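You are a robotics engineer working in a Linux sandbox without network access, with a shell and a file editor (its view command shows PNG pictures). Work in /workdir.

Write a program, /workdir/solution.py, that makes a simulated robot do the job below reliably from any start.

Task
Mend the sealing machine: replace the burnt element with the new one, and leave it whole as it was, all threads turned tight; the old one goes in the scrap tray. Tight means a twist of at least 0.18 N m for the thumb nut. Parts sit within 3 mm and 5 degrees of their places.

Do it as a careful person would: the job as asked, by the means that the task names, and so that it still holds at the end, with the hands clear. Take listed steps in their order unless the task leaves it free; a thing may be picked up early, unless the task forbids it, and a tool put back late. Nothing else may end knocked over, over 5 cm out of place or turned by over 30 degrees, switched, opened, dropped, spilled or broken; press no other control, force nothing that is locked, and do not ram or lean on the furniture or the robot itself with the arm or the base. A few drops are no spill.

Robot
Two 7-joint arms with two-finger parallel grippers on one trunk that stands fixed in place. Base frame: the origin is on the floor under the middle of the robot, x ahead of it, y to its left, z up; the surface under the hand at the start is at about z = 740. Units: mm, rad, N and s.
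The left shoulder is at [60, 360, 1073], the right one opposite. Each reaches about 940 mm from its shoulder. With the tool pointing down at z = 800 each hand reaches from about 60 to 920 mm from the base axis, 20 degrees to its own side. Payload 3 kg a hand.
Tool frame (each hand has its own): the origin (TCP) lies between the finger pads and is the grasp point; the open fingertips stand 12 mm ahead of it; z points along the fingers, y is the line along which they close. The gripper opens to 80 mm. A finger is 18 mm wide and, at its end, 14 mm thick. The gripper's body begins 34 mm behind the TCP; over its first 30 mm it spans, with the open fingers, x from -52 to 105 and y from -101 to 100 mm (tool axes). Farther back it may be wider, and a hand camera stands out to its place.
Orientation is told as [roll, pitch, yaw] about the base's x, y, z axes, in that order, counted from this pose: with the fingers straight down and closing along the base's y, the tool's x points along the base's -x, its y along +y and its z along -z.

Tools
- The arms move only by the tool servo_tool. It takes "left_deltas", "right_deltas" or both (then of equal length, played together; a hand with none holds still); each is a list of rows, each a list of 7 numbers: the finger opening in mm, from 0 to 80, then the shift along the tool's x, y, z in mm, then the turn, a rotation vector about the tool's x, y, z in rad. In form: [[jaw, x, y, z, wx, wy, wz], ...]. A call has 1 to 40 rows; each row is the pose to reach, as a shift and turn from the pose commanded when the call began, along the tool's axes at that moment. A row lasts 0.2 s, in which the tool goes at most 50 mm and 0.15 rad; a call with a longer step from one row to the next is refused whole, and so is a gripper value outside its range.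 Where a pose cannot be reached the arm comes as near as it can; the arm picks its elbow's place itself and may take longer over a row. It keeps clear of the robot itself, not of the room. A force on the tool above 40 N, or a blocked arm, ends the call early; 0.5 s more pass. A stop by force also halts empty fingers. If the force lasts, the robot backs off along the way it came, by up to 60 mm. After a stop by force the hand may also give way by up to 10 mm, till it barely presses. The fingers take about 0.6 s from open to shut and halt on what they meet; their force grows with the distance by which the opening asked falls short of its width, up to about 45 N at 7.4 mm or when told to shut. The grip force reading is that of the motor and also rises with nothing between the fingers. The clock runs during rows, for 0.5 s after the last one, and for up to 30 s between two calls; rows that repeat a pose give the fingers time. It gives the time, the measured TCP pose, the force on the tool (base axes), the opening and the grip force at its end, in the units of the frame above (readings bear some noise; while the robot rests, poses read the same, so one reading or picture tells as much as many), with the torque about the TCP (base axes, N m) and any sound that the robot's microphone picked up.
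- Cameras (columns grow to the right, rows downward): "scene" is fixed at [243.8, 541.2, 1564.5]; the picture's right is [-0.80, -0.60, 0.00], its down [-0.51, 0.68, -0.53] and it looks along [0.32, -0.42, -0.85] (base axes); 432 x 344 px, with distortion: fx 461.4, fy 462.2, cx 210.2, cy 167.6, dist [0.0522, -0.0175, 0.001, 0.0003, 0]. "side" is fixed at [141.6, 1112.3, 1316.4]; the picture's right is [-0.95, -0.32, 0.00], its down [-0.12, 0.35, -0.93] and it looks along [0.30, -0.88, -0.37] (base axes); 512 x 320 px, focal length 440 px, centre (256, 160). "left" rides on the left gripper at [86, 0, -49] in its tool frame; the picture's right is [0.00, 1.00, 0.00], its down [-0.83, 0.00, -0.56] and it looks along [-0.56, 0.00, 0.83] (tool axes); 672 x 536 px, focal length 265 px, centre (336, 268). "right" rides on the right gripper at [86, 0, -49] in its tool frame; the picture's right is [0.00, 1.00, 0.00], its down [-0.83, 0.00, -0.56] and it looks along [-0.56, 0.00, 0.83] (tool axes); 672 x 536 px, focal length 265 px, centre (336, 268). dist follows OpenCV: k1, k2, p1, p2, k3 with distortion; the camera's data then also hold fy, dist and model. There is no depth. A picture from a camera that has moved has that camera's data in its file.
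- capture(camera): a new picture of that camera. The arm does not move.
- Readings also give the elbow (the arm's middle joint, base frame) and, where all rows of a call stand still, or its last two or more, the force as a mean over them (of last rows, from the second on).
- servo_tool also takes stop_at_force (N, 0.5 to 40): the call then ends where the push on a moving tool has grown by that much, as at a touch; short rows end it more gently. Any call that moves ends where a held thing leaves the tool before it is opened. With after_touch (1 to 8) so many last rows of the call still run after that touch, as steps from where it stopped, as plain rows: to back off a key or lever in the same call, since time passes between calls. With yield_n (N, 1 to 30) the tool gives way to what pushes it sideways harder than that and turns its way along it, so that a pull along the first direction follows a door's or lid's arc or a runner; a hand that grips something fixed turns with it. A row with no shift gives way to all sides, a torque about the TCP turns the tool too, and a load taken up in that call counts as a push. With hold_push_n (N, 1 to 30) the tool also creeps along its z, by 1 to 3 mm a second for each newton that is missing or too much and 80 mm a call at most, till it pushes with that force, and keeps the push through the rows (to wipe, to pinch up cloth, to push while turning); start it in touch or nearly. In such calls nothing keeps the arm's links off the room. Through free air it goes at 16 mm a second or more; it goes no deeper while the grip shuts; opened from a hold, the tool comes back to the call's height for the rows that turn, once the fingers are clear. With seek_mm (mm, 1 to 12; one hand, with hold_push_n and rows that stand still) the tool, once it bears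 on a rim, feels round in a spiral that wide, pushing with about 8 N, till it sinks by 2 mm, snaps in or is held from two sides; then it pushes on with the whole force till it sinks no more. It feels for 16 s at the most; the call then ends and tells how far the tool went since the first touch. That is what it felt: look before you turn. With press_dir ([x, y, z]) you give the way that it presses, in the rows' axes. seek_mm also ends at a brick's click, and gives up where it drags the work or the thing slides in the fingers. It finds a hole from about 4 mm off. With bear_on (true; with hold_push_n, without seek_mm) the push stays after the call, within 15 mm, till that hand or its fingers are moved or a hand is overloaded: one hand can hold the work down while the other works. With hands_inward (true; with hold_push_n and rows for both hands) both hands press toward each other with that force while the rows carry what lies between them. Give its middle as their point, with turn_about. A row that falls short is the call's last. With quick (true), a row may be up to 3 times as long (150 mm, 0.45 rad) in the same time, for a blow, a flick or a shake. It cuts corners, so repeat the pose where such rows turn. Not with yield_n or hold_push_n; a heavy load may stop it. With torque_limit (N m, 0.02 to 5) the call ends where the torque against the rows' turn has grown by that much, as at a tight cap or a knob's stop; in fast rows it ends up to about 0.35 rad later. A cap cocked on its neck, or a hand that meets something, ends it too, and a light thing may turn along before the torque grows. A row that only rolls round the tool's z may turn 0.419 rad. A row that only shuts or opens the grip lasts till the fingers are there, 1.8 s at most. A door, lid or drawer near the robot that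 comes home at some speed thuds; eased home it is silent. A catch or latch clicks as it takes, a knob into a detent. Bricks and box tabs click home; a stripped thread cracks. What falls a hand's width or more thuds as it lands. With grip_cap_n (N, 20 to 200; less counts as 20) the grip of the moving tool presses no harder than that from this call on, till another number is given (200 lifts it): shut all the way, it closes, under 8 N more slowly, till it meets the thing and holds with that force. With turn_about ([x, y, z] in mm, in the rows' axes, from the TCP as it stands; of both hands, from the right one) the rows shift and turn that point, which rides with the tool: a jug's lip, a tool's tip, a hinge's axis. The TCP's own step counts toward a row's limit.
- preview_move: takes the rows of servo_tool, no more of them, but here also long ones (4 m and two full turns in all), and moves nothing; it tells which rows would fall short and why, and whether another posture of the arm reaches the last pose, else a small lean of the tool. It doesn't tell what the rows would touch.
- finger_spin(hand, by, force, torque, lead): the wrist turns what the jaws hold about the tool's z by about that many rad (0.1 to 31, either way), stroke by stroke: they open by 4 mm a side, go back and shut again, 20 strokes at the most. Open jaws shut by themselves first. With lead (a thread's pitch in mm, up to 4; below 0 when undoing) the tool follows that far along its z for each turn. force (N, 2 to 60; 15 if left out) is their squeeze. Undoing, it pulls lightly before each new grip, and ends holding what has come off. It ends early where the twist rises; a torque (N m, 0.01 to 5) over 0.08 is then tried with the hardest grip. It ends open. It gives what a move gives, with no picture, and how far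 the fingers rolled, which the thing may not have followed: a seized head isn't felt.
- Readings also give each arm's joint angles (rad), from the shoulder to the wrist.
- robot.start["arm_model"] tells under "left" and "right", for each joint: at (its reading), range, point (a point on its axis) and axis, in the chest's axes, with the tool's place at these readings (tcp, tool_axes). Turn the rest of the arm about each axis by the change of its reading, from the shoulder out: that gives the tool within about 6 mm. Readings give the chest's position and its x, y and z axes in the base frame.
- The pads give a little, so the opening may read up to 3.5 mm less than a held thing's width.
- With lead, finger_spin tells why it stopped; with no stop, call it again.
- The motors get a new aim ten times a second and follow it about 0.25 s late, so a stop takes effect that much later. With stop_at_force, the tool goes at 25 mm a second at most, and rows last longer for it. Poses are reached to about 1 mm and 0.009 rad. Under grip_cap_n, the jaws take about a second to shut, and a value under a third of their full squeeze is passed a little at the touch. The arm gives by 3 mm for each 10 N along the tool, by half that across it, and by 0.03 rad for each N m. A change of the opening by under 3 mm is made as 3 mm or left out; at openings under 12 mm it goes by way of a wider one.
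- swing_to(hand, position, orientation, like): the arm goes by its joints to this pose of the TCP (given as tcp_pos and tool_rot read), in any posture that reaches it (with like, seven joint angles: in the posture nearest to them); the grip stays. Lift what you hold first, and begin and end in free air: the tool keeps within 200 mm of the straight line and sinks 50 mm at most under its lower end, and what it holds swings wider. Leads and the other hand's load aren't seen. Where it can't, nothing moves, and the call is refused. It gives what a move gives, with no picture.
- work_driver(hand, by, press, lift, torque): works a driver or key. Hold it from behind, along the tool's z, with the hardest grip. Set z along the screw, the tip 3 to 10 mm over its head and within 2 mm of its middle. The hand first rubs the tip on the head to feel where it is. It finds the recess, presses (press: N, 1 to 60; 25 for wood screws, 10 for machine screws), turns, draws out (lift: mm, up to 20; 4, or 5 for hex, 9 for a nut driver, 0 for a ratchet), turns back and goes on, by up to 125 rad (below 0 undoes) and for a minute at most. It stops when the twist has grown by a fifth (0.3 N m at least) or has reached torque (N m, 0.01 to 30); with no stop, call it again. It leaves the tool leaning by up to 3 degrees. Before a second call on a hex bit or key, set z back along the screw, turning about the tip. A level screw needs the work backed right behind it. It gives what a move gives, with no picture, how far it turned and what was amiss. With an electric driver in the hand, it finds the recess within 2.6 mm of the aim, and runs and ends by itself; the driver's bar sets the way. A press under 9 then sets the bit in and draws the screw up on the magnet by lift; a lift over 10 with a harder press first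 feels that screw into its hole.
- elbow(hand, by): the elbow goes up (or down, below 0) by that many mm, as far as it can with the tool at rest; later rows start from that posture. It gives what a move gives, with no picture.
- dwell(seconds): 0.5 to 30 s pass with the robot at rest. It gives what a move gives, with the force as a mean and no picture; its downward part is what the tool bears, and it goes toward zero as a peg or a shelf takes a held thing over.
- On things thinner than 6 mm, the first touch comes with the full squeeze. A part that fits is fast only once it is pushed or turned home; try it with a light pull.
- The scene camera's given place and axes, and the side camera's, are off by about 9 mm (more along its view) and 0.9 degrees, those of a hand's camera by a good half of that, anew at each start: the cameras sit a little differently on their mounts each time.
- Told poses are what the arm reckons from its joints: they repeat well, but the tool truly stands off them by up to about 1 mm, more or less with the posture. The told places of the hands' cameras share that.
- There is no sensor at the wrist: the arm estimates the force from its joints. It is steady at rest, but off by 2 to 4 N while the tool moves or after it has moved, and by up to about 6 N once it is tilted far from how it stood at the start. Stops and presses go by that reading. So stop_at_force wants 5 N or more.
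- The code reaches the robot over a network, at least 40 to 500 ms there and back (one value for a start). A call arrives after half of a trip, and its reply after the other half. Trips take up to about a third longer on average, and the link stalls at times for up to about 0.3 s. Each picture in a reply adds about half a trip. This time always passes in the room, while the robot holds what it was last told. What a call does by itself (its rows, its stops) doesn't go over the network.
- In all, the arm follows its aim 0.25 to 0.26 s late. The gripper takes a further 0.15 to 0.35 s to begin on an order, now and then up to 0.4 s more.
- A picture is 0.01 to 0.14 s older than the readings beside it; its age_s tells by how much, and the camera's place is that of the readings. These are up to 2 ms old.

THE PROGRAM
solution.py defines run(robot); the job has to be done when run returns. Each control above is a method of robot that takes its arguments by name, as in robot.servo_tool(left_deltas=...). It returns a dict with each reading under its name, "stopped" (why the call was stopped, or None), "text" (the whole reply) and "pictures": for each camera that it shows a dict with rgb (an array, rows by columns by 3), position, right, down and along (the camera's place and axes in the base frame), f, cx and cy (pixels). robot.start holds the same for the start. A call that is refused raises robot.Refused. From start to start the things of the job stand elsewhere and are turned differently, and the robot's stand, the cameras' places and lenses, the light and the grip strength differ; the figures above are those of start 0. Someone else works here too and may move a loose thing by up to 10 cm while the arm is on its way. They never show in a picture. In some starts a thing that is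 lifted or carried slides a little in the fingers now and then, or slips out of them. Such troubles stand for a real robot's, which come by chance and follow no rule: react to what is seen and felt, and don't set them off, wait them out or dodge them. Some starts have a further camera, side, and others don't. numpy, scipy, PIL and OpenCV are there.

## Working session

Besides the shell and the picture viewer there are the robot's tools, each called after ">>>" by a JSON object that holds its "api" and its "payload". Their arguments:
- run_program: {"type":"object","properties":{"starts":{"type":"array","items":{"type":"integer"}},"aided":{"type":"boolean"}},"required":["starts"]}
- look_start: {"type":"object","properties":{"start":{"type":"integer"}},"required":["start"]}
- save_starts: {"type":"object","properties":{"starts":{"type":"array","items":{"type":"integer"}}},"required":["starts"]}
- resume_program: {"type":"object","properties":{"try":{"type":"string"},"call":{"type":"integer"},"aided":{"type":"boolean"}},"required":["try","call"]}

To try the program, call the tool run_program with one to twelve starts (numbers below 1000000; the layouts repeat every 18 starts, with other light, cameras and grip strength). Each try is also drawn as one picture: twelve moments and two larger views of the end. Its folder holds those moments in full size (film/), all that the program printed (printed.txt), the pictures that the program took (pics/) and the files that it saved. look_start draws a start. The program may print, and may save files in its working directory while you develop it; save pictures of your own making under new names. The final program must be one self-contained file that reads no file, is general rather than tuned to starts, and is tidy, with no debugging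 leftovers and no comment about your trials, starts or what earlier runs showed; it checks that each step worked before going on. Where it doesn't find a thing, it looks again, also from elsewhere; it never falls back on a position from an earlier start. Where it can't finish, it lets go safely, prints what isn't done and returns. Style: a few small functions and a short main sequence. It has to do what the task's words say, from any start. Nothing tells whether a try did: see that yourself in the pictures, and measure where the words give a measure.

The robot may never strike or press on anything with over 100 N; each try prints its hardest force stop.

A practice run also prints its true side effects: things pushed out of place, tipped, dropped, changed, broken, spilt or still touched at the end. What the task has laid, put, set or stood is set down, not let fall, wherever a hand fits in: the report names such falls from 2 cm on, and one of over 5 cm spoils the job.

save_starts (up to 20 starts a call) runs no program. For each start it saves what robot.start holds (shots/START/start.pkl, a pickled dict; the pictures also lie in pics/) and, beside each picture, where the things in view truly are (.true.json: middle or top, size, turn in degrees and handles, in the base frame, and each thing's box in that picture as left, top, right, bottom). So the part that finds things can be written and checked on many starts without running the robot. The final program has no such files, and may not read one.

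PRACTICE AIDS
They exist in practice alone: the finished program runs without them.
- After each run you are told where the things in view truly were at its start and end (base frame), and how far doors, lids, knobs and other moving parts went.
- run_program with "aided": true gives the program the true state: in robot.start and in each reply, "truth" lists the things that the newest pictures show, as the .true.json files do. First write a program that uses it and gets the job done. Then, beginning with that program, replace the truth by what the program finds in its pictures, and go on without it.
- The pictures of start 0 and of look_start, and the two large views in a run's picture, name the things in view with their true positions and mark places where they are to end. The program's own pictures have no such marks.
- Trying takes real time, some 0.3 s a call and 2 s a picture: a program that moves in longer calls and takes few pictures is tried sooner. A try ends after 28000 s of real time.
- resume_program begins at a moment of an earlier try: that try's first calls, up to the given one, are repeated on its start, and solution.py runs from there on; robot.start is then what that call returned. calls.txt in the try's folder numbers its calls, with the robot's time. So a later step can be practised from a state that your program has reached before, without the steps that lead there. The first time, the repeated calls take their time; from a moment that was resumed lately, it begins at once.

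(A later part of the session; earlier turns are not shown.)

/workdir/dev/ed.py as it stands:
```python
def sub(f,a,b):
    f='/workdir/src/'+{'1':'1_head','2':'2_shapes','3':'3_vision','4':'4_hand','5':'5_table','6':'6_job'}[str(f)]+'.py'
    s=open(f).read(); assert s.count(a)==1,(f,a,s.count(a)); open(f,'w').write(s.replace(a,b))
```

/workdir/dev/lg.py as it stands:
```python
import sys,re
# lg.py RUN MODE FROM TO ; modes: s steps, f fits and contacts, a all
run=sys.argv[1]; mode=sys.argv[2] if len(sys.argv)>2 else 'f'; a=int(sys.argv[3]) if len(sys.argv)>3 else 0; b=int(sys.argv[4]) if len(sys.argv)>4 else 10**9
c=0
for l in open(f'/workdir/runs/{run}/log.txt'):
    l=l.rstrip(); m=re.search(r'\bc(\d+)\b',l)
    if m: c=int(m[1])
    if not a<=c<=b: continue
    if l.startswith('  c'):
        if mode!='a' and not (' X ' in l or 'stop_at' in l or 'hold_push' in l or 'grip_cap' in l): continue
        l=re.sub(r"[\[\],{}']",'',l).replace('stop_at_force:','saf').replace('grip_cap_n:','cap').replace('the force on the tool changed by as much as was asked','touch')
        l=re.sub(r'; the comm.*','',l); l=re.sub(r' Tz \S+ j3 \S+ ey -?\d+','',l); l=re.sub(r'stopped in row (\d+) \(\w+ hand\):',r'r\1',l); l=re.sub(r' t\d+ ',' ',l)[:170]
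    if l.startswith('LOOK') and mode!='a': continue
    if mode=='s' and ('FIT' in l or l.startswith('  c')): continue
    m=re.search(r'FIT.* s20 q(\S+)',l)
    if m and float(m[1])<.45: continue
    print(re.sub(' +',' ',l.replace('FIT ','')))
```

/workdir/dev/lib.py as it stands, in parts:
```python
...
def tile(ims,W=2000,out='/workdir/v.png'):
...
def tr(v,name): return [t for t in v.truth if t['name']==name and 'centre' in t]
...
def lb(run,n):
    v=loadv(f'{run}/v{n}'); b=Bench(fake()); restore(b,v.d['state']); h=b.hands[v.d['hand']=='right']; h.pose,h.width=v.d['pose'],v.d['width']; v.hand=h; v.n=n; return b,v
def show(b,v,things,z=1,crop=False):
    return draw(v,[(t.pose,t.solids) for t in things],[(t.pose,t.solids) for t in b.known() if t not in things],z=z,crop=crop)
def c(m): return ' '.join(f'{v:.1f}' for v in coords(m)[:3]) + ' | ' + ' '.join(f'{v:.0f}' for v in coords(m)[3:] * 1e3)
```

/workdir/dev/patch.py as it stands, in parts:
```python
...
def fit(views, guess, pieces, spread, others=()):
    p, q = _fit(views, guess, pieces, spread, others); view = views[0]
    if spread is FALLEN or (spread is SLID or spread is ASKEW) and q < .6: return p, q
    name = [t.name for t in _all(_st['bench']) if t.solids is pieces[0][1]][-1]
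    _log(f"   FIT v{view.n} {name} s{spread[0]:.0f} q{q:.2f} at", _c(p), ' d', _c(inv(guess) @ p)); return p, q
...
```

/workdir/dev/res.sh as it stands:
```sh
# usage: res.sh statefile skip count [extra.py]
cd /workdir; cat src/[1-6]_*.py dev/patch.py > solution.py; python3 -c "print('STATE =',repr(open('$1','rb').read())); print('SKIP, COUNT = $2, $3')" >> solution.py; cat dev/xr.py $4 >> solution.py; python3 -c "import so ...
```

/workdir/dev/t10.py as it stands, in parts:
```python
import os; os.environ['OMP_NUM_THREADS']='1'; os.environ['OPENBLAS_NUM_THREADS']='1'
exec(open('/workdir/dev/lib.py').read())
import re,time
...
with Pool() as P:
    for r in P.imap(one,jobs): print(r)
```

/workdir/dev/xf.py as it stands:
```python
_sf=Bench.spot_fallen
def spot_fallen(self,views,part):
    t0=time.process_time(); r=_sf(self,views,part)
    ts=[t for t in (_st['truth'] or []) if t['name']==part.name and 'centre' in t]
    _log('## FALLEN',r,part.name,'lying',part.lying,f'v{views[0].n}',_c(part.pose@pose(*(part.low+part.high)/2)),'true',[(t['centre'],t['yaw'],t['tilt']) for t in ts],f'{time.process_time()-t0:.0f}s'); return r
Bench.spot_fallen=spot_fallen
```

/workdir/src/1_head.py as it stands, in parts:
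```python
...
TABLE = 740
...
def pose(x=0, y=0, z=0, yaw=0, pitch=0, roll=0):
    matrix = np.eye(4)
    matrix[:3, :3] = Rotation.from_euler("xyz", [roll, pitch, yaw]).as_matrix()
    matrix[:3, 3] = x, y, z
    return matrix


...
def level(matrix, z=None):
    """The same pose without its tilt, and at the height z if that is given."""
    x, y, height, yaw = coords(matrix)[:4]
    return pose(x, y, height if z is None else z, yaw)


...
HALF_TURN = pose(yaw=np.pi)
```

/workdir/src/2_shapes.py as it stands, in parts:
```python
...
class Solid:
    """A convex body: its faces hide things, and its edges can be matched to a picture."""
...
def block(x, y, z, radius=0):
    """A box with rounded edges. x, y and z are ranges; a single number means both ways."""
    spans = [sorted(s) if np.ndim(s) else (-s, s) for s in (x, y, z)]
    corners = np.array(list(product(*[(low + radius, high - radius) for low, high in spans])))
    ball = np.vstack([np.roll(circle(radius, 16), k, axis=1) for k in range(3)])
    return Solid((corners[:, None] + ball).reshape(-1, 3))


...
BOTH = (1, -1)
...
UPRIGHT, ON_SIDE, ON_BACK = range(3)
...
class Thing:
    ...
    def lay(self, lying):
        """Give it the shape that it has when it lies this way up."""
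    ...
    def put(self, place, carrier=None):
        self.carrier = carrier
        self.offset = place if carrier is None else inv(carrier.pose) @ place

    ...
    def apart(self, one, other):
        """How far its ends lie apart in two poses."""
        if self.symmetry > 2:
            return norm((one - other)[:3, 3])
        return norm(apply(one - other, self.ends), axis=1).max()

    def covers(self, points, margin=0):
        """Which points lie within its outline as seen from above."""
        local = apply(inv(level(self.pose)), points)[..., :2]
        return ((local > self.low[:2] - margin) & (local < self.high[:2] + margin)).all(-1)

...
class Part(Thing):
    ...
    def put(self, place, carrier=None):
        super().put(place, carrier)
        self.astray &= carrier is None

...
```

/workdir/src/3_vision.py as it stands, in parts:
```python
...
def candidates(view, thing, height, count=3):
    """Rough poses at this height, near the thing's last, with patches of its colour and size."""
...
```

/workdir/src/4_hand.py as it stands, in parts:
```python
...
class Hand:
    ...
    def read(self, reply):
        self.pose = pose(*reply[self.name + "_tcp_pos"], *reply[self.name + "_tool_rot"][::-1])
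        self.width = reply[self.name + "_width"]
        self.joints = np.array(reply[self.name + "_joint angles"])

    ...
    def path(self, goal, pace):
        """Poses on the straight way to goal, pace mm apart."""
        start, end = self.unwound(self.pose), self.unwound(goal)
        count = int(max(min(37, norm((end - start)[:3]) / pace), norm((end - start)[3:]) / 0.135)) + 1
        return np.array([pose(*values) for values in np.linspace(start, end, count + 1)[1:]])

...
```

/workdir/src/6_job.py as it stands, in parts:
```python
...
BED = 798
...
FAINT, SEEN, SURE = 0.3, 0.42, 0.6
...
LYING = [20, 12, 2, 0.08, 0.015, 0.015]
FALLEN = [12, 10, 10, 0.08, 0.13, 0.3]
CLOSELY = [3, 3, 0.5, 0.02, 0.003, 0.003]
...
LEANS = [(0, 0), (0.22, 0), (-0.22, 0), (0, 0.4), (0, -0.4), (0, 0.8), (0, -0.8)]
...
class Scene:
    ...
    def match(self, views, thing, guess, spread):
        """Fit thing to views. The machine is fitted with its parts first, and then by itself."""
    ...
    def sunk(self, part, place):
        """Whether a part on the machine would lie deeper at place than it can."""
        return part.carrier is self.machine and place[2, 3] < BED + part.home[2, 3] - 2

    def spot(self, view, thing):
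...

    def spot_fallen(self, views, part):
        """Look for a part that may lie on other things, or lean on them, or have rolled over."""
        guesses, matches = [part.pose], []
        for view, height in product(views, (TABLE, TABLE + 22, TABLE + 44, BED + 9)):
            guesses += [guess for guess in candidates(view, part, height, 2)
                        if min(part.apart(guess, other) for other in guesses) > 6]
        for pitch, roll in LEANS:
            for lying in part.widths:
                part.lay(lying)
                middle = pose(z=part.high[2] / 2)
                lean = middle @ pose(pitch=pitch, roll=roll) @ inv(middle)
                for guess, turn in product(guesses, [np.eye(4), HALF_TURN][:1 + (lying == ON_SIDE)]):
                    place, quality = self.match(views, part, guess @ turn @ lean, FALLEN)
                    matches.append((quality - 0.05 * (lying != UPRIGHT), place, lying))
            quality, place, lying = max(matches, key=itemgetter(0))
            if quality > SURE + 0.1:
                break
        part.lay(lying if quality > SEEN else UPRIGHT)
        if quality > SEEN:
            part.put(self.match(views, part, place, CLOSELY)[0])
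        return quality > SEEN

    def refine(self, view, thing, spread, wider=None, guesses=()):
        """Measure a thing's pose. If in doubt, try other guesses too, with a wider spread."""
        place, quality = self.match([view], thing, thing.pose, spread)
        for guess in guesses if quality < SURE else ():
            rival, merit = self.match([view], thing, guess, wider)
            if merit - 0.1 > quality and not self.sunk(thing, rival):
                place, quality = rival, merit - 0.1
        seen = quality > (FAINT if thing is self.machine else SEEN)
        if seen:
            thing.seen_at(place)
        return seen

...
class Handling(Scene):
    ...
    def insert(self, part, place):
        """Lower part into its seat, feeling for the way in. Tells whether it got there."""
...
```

View /workdir/v1.png

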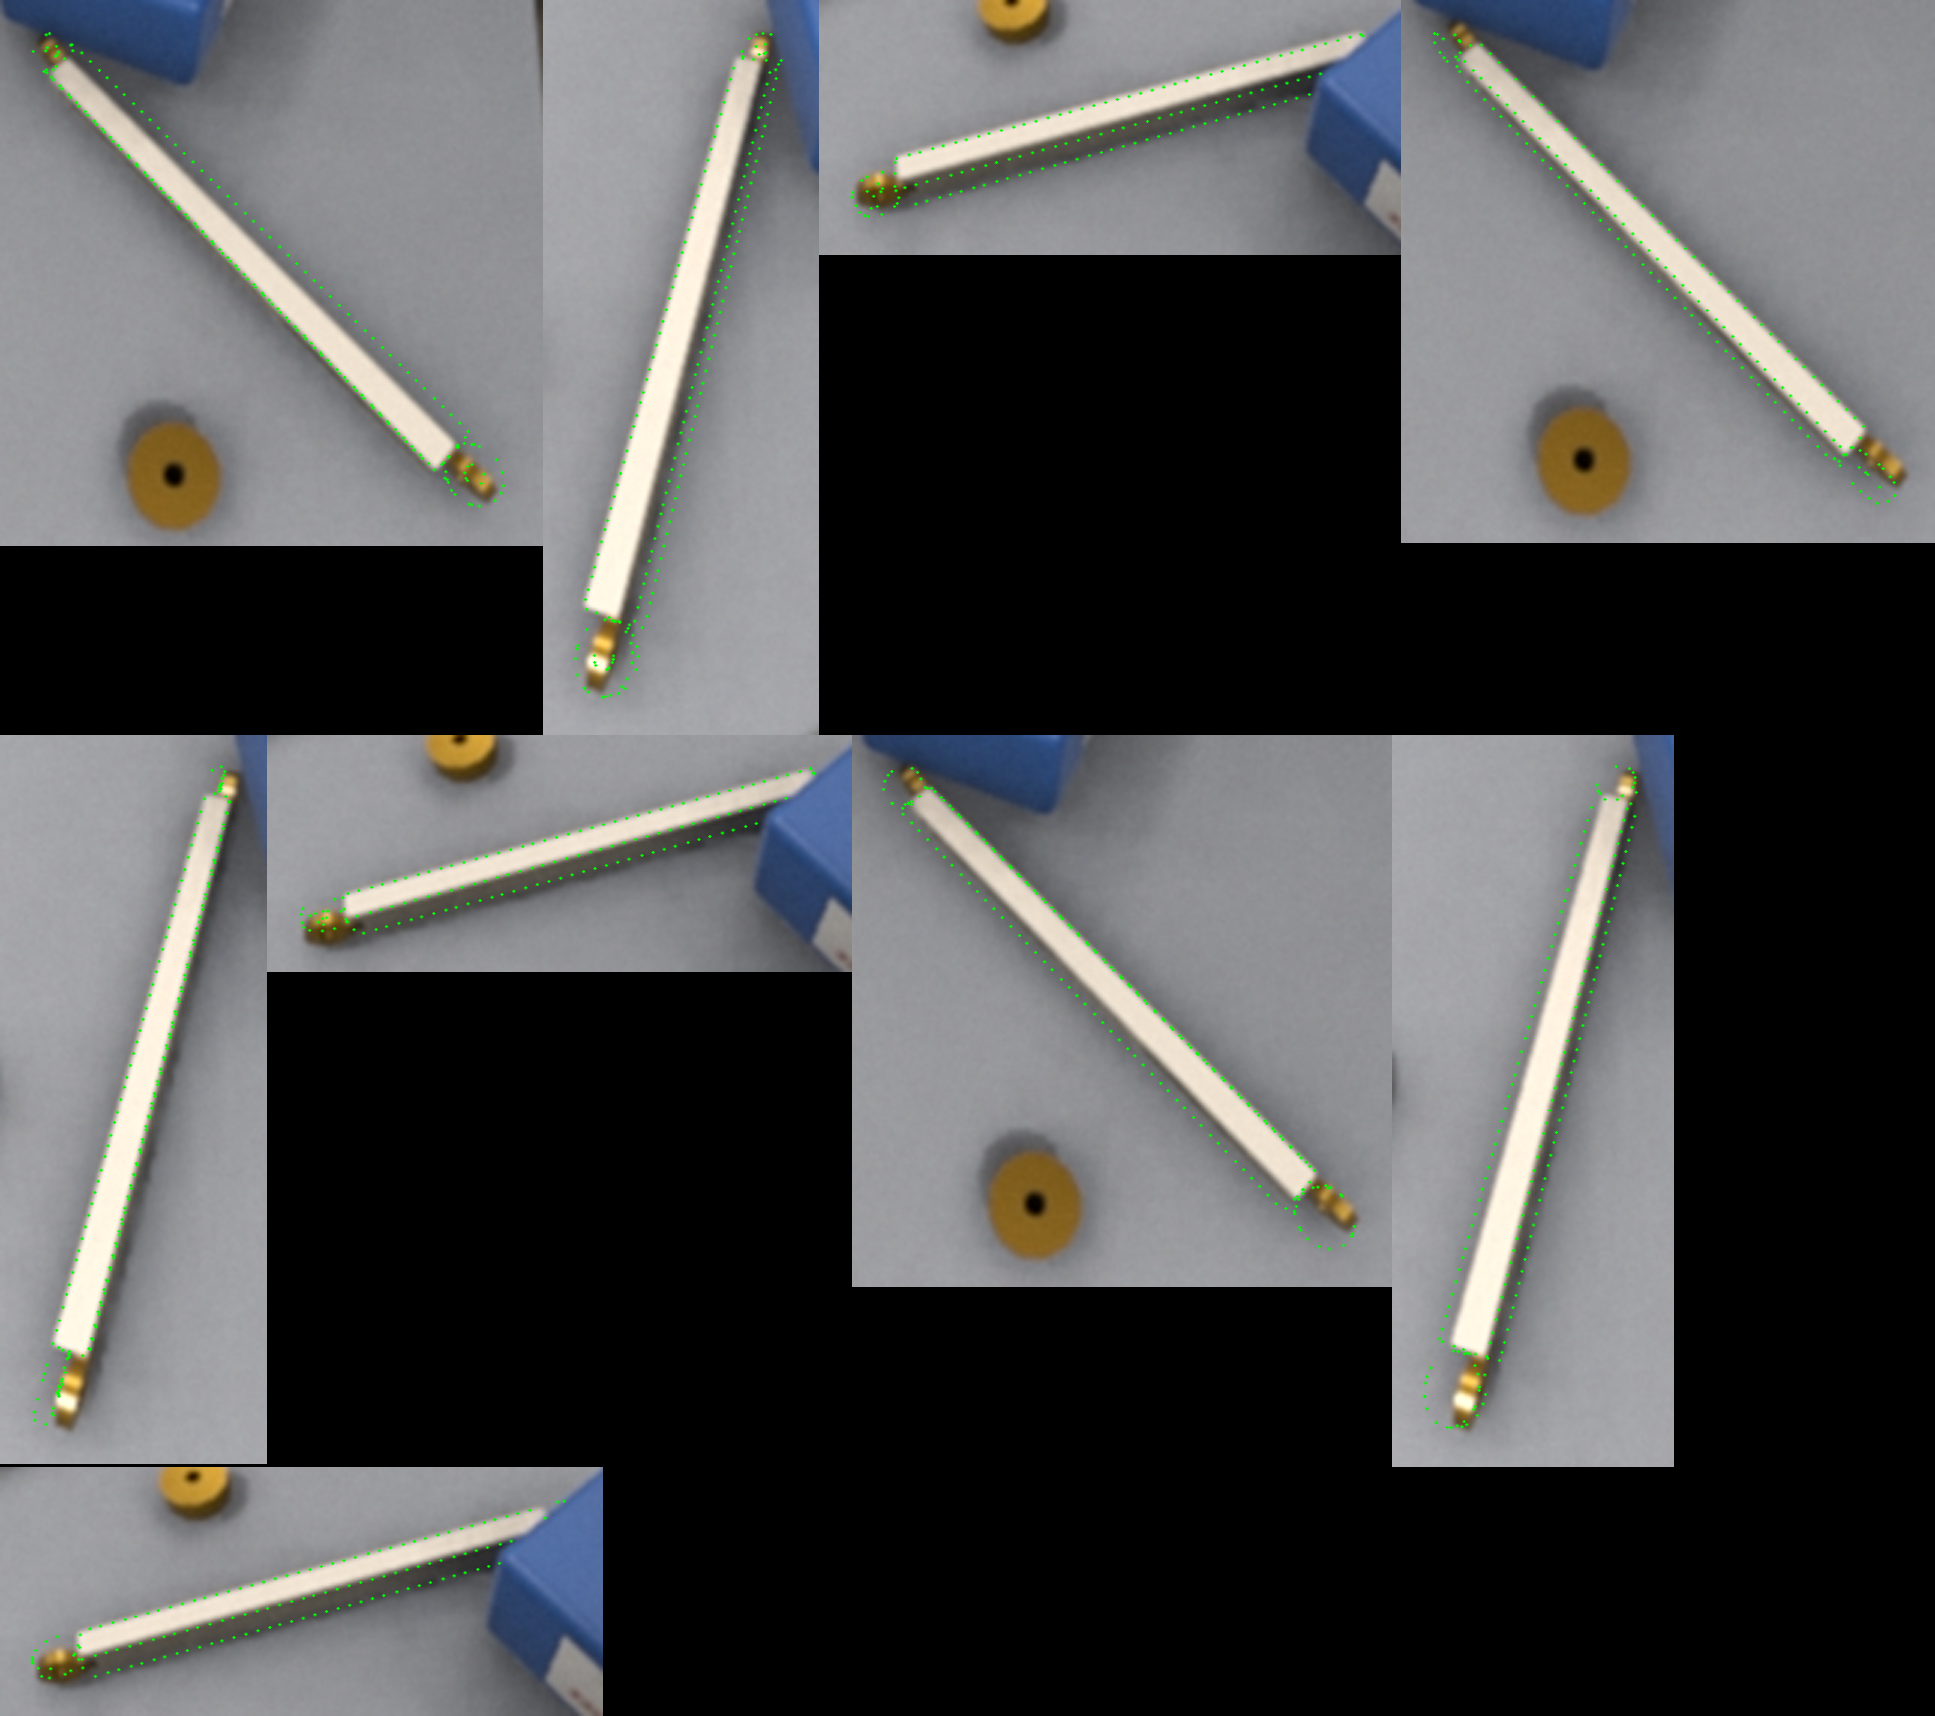

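View /workdir/v.png

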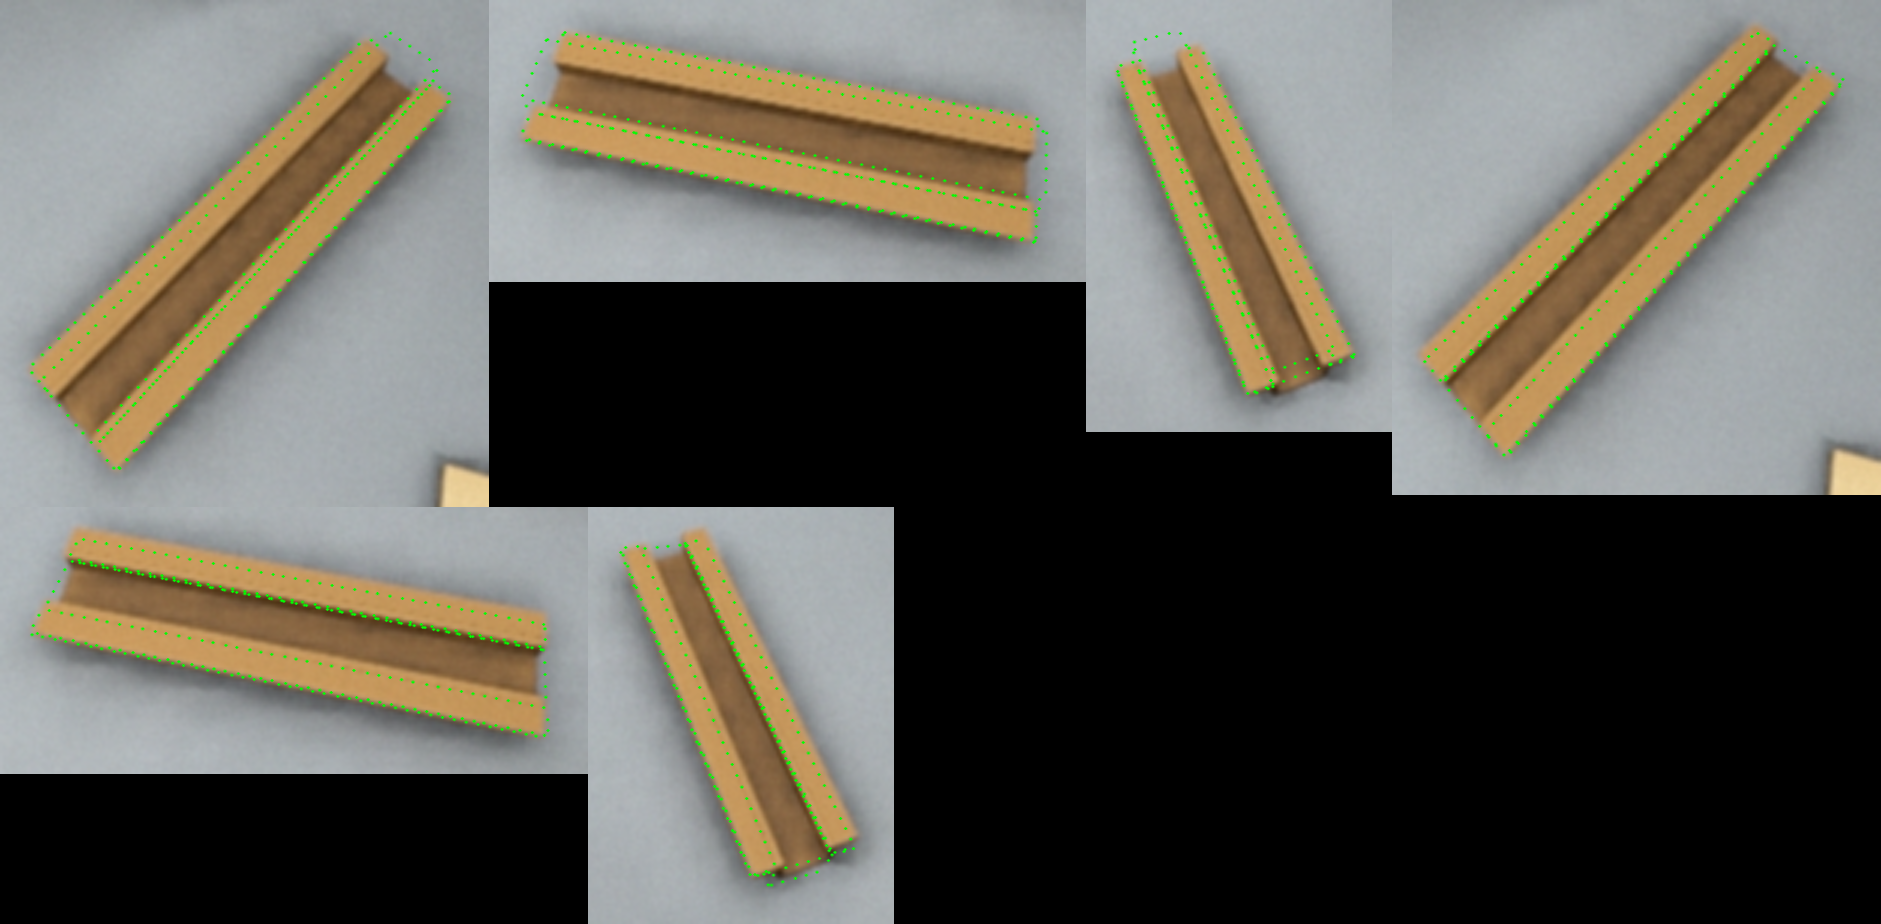

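```bash
cd /workdir; python3 - <<'E'
import sys; sys.path.insert(0,'/workdir/dev')
from ed import sub
sub(2,'''COVER = [block(80, 10.4, (1.5, 12.4))] + [block(80, (10.4 * s, 19 * s), (0, 1.5)) for s in BOTH]
''','''FOLDS = [[(19, 1.5), (19, 0)], [(10.4, 1.5), (8.9, 0)], [(10.4, 12.4), (8.9, 10.9)]]
FOLDS += [[(-y, z) for y, z in fold] for fold in FOLDS[::-1]]
COVER = [Solid([(80 * s, y, z) for y, z in one + other for s in BOTH])
         for one, other in zip(FOLDS, FOLDS[1:])]
''')
sub(2,'''            heights[((local > low[:2]) & (local < high[:2])).all(-1)] = self.pose[2, 3] + high[2]
''','''            over = ((local > low[:2]) & (local < high[:2])).all(-1)
            heights = np.maximum(heights, over * (self.pose[2, 3] + high[2]))
''')
E
cat > dev/t11.py <<'E'
import os; os.environ['OMP_NUM_THREADS']='1'
exec(open('/workdir/dev/lib.py').read())
run,n,name=sys.argv[1],int(sys.argv[2]),sys.argv[3]
b,v=lb(run,n); vs=[v]+[lb(run,n+k)[1] for k in (1,2)]
part=[p for p in b.parts if p.name==name and p.hand.name==v.d['hand']][0]
t=[t for w in vs[::-1] for t in tr(w,name)][0]; print(t['centre'],t['yaw'],t['tilt'],t['size'],'last',c(part.pose))
ims=[]
for l in part.widths:
    part.lay(l); best=(None,-1)
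    for turn in (0,np.pi)[:3-min(part.symmetry,2)]:
      for dx in (0,14,-14):
        g=pose(*t['centre'][:2],TABLE,np.radians(t['yaw'])+turn)@pose(*-(part.low+part.high)[:2]/2)@pose(dx)
        m=b.match(vs,part,g,LYING); print(l,dx,c(m[0]),round(m[1],2)); best=max(best,m,key=lambda x:x[1])
    part.put(best[0]); ims+=[show(b,w,[part],z=2,crop=True) for w in vs]*(l==int(sys.argv[4]))
tile(ims)
E
python3 dev/t11.py 037_start53 69 'new element' 1; cp v.png v1.png; python3 dev/t11.py 037_start47 93 'tape cover' 2;  python3 dev/t11.py 037_start50 75 'tape cover' 0
```

```text
[450.0, 212.0, 747.0] -36.0 96 [199.0, 15.0, 9.0] last 481.4 198.4 740.0 | -951 0 0
0 0 452.2 214.6 738.7 | -635 -3 3 0.29
0 14 452.2 214.2 744.0 | -635 2 2 0.35
0 -14 452.3 214.5 738.8 | -635 -3 3 0.29
1 0 451.2 212.9 741.8 | -633 -3 -3 0.61
1 14 451.3 212.9 741.8 | -633 -3 -3 0.59
1 -14 451.2 212.9 741.8 | -633 -3 -3 0.6
1 0 450.6 211.9 741.1 | 2508 3 -1 0.68
1 14 450.6 211.9 741.1 | 2508 3 -1 0.66
1 -14 450.6 211.9 741.0 | 2508 3 -1 0.69
2 0 449.7 210.7 744.1 | -632 3 4 0.45
2 14 452.3 214.5 738.7 | -635 -4 3 0.3
2 -14 438.2 219.2 743.8 | -632 1 3 0.31
[687.0, 274.0, 746.0] 71.0 180 [160.0, 38.0, 13.0] last 705.9 267.7 739.3 | 1232 -13 -578
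0 0 688.9 273.4 741.6 | 1237 0 -7 0.44
0 14 688.9 273.5 741.7 | 1237 0 -8 0.44
0 -14 688.9 273.4 741.6 | 1237 -0 -7 0.44
2 0 686.3 274.5 740.8 | 1237 1 4 0.64
2 14 686.3 274.5 740.8 | 1237 0 4 0.64
2 -14 686.3 274.5 740.8 | 1237 0 4 0.63
[554.0, 223.0, 746.0] 16.0 0 [160.0, 38.0, 13.0] last 553.6 222.6 740.2 | 274 1 -3
0 0 554.3 222.6 740.5 | 275 3 -2 0.87
0 14 554.3 222.6 740.5 | 275 3 -3 0.87
0 -14 554.3 222.6 740.5 | 275 3 -2 0.87
2 0 554.3 222.3 735.5 | 277 -3 -1 0.45
2 14 554.6 221.3 741.0 | 276 1 -1 0.42
2 -14 553.9 224.0 740.3 | 274 1 0 0.44
```

```bash
cd /workdir; python3 - <<'E'
import sys; sys.path.insert(0,'/workdir/dev')
from ed import sub
s=open('/workdir/src/6_job.py').read()
a=s.index('    def spot_fallen(self'); b=s.index('    def refine(self')
s=s[:a]+'''    def trials(self, views, part, guesses, spread, pitch=0, roll=0):
        """Quality, pose and way of lying for each match of part near guesses, with this lean."""
        for lying in part.widths:
            part.lay(lying)
            middle = pose(z=part.high[2] / 2)
            lean = middle @ pose(pitch=pitch, roll=roll) @ inv(middle)
            for guess, turn in product(guesses, [np.eye(4), HALF_TURN][:1 + (lying == ON_SIDE)]):
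                place, quality = self.match(views, part, guess @ turn @ lean, spread)
                odds = 0.1 * (spread is LYING) - 0.03 * (lying != UPRIGHT) - self.sunk(part, place)
                yield quality + odds, place, lying

    def spot_fallen(self, views, part):
        """Look for a part that may have rolled over, or lie on other things, or lean on them."""
        guesses = [part.pose]
        for height, view in product((TABLE, TABLE + 22, TABLE + 44, BED + 9), views):
            guesses += [guess for guess in candidates(view, part, height, 2)
                        if min(part.apart(guess, other) for other in guesses) > 6]
        flat = [level(guess, TABLE) for guess in guesses if guess[2, 3] < TABLE + 10]
        best = max(self.trials(views, part, flat, LYING), key=itemgetter(0), default=[0])
        for lean in LEANS:
            if best[0] < SURE + 0.1:
                best = max(best, *self.trials(views, part, guesses, FALLEN, *lean), key=itemgetter(0))
        quality, place, lying = best
        part.lay(lying if quality > SEEN else UPRIGHT)
        if quality > SEEN:
            part.put(self.match(views, part, place, CLOSELY)[0])
        return quality > SEEN

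'''+s[b:]
open('/workdir/src/6_job.py','w').write(s)
sub(6,'''        """Whether a part on the machine would lie deeper at place than it can."""
        return part.carrier is self.machine and place[2, 3] < BED + part.home[2, 3] - 2
''','''        """Whether a part would lie deeper at place than it can."""
        if part.carrier is self.machine:
            return place[2, 3] < BED + part.home[2, 3] - 2
        return place[2, 3] < (BED if self.machine.covers(place[:3, 3]) else TABLE) - 4
''')
p='/workdir/dev/patch.py'; s=open(p).read()
s=s.replace("if spread is FALLEN or","if spread is FALLEN or len(views) > 1 and spread is LYING or")
open(p,'w').write(s)
E
sh dev/build.sh; time timeout 560 python3 dev/t10.py '03[2-7]*' | cut -c1-150
```

```text
real	9m20.013s
user	0m0.247s
sys	0m0.028s
```

```bash
cd /workdir; pkill -f t10.py; sed -i 's/print(r)$/print(r,flush=True)/' dev/t10.py; (nohup python3 dev/t10.py '03[2-7]*' > /tmp/t10.txt 2>&1 &); python3 dev/lg.py 037_start48 s 560 760 | cut -c1-130 | head -30;  python3 dev/lg.py 037_start46 s 600 700 | cut -c1-130 | head -16; python3 dev/lg.py 037_start47 s 330 520 | cut -c1-130 | head -40;  python3 dev/lg.py 037_start53 s 330 420 | cut -c1-130 | head -20
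```

```text
== take press arm c563 t1554 cpu66
!! TROUBLE take a part slipped out of the right hand
 -> take right 4.8 -0.0 -24.9 | 0 0 0
!! TROUBLE refit a part slipped out of the right hand
 -> refit right 4.8 -0.0 -24.9 | 0 0 0
== refit press arm c577 t1579 cpu68
== park press arm c577 t1579 cpu68
## FALLEN True press arm v118 583.1 7.6 833.8 | 1180 1 1 true [([582.0, 8.0, 834.0], -112.0, 0)] 75s
== take press arm c594 t1612 cpu143
 -> take right 4.7 0.0 -25.2 | -0 0 0
== set_down press arm c605 t1666 cpu146
 -> set_down None 701.4 -401.2 740.0 | -4 0 0
 -> park None 705.4 -402.2 739.8 | -2 -4 -0
== take press arm c626 t1714 cpu151
!! TROUBLE take the press arm is not where it was
 -> take None 705.3 -402.2 739.7 | -2 -4 -1
!! TROUBLE refit the press arm is not where it was
 -> refit None 705.3 -402.2 739.7 | -2 -4 -1
== refit press arm c633 t1730 cpu152
== take press arm c641 t1745 cpu156
!! TROUBLE take the press arm is not to be seen
 -> take None 705.3 -402.2 739.7 | -2 -4 -1
!! TROUBLE refit the press arm is not to be seen
 -> refit None 705.3 -402.2 739.7 | -2 -4 -1
== refit press arm c654 t1760 cpu161
== park press arm c654 t1760 cpu161
## FALLEN True press arm v139 718.3 -461.5 760.9 | 13 -45 3135 true [([718.0, -461.0, 760.0], -179.0, 178)] 78s
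== take press arm c667 t1801 cpu240
!! TROUBLE take the right hand did not get through
 -> take None 730.6 -461.2 784.2 | 13 -45 3135
== take press arm c603 t1454 cpu72
!! TROUBLE take the press arm is not seen clearly
 -> take None 739.3 -429.5 740.2 | 638 -7 1
!! TROUBLE refit the press arm is not seen clearly
 -> refit None 739.3 -429.5 740.2 | 638 -7 1
== refit press arm c636 t1510 cpu86
== park press arm c636 t1510 cpu86
## FALLEN True press arm v131 736.8 -449.1 759.6 | 620 -42 3129 true [([737.0, -448.0, 760.0], -144.0, 178)] 83s
== take press arm c649 t1539 cpu170
!! TROUBLE take the right hand did not get through
 -> take None 746.7 -441.7 782.8 | 620 -42 3129
!! TROUBLE park the right hand did not get through
 -> park None 746.7 -441.7 782.8 | 620 -42 3129
!! TROUBLE refit the right hand did not get through
 -> refit None 746.7 -441.7 782.8 | 620 -42 3129
== refit press arm c650 t1571 cpu170
## FALLEN True tape cover v76 656.6 197.9 747.2 | 1360 2 -3 true [([657.0, 197.0, 746.0], -102.0, 0)] 10s
== take tape cover c344 t885 cpu59
== retrieve tape cover c344 t885 cpu59
 -> retrieve left 59.9 0.7 -15.9 | -1 -9 -1
 -> take left 59.9 0.7 -15.9 | -1 -9 -1
== set_down tape cover c356 t927 cpu61
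 -> set_down None 657.3 286.5 740.0 | 1168 0 0
 -> park None 658.8 287.1 739.8 | 1174 0 -0
== take tape cover c383 t984 cpu63
!! TROUBLE take a part slipped out of the left hand
 -> take left 0.5 0.0 -15.3 | 0 0 -0
!! TROUBLE refit a part slipped out of the left hand
 -> refit left 0.5 0.0 -15.3 | 0 0 -0
== refit tape cover c398 t1018 cpu63
== park tape cover c398 t1018 cpu63
## FALLEN True tape cover v89 702.7 268.8 744.5 | 1232 -13 -578 true [] 40s
== take tape cover c413 t1047 cpu105
== retrieve tape cover c413 t1047 cpu105
!! TROUBLE retrieve the tape cover does not come up
 -> retrieve None 705.9 267.7 739.3 | 1232 -13 -578
!! TROUBLE take the tape cover does not come up
 -> take None 705.9 267.7 739.3 | 1232 -13 -578
!! TROUBLE park the tape cover does not come up
 -> park None 705.9 267.7 739.3 | 1232 -13 -578
!! TROUBLE refit the tape cover does not come up
 -> refit None 705.9 267.7 739.3 | 1232 -13 -578
== refit tape cover c421 t1102 cpu106
== park tape cover c421 t1102 cpu106
## FALLEN True tape cover v93 702.1 269.4 744.1 | 1238 2 -1842 true [([687.0, 274.0, 746.0], 71.0, 180)] 41s
== take tape cover c437 t1134 cpu148
!! TROUBLE take the fingers missed the pin of the tape cover
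 -> take None 707.8 267.4 745.8 | 1238 2 -1842
!! TROUBLE park the fingers missed the pin of the tape cover
 -> park None 707.8 267.4 745.8 | 1238 2 -1842
!! TROUBLE refit the fingers missed the pin of the tape cover
 -> refit None 707.8 267.4 745.8 | 1238 2 -1842
== refit tape cover c444 t1188 cpu148
== park tape cover c444 t1188 cpu148
## FALLEN True tape cover v97 702.5 268.9 743.2 | 1238 -0 -1867 true [([687.0, 274.0, 746.0], 71.0, 180)] 40s
== take tape cover c460 t1221 cpu189
## FALLEN True new element v73 450.9 37.1 756.7 | 1358 -2 -309 true [([450.0, 212.0, 747.0], -36.0, 96)] 8s
== take new element c345 t796 cpu71
== retrieve new element c345 t796 cpu71
!! TROUBLE retrieve the fingers cannot get at the new element
 -> retrieve None 452.2 36.8 752.4 | 1358 -2 -309
!! TROUBLE take the fingers cannot get at the new element
 -> take None 452.2 36.8 752.4 | 1358 -2 -309
!! TROUBLE park the fingers cannot get at the new element
 -> park None 452.2 36.8 752.4 | 1358 -2 -309
!! TROUBLE refit the fingers cannot get at the new element
 -> refit None 452.2 36.8 752.4 | 1358 -2 -309
== refit new element c345 t796 cpu72
== park new element c345 t796 cpu72
## FALLEN True new element v77 452.6 39.5 753.8 | 1360 -10 -333 true [([450.0, 212.0, 747.0], -36.0, 96)] 8s
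== take new element c362 t834 cpu81
== retrieve new element c362 t834 cpu81
!! TROUBLE retrieve the fingers cannot get at the new element
 -> retrieve None 454.1 39.3 749.6 | 1360 -10 -333
!! TROUBLE take the fingers cannot get at the new element
 -> take None 454.1 39.3 749.6 | 1360 -10 -333
```

```bash
cd /workdir; ls runs/037_start53/s3*.pkl | tr '\n' ' '; sh dev/res.sh runs/037_start48/s654.pkl 13 1 dev/xf.py && echo ok
```

```text
runs/037_start53/s313.pkl runs/037_start53/s329.pkl runs/037_start53/s33.pkl runs/037_start53/s345.pkl runs/037_start53/s362.pkl runs/037_start53/s378.pkl runs/037_start53/s394.pkl ok
```

>>> {"api": "resume_program", "payload": {"try": "037_start48", "call": 654, "aided": true}}

```text
start 48: the program ran to its end; ended at 2237 s after 180 calls; force stops 0; side effects: none; picture: runs/038_start48/film.png
truly, at the start (base frame, mm): sealing machine middle [574.0, 4.0, 795.0], turned -113.0 degrees; new element middle [599.0, 348.0, 760.0], turned 14.0 degrees; tape cover middle [588.0, 20.0, 804.0], turned -113.0 degrees; clamp frame middle [588.0, 20.0, 805.0], turned -113.0 degrees; press arm middle [583.0, 8.0, 834.0], turned -113.0 degrees; thumb nut middle [633.0, 128.0, 809.0], turned -113.0 degrees; thumb nut middle [543.0, -88.0, 809.0], turned -113.0 degrees; burnt element middle [588.0, 20.0, 802.0], turned -113.0 degrees; scrap tray top [595.0, -250.0, 744.0], turned 89.0 degrees; scrap tray middle [595.0, -250.0, 752.0], turned -91.0 degrees; spares rest middle [599.0, 348.0, 748.0], turned -76.0 degrees
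truly, at the end (base frame, mm): sealing machine middle [575.0, 3.0, 795.0], turned -113.0 degrees; new element middle [589.0, 20.0, 802.0], turned -113.0 degrees; tape cover middle [589.0, 19.0, 804.0], turned -113.0 degrees; clamp frame middle [589.0, 20.0, 805.0], turned -113.0 degrees; press arm middle [583.0, 7.0, 834.0], turned -113.0 degrees; thumb nut middle [634.0, 127.0, 809.0], turned 57.0 degrees; thumb nut middle [543.0, -88.0, 808.0], turned -62.0 degrees; burnt element middle [598.0, -251.0, 748.0], turned 179.0 degrees; scrap tray top [595.0, -250.0, 744.0], turned 89.0 degrees; spares rest middle [599.0, 348.0, 748.0], turned -76.0 degrees; scrap tray middle [595.0, -250.0, 752.0], turned -91.0 degrees
Trying again: the fingers cannot get at the press arm.
Trying again: the press arm may not be upright yet.
```

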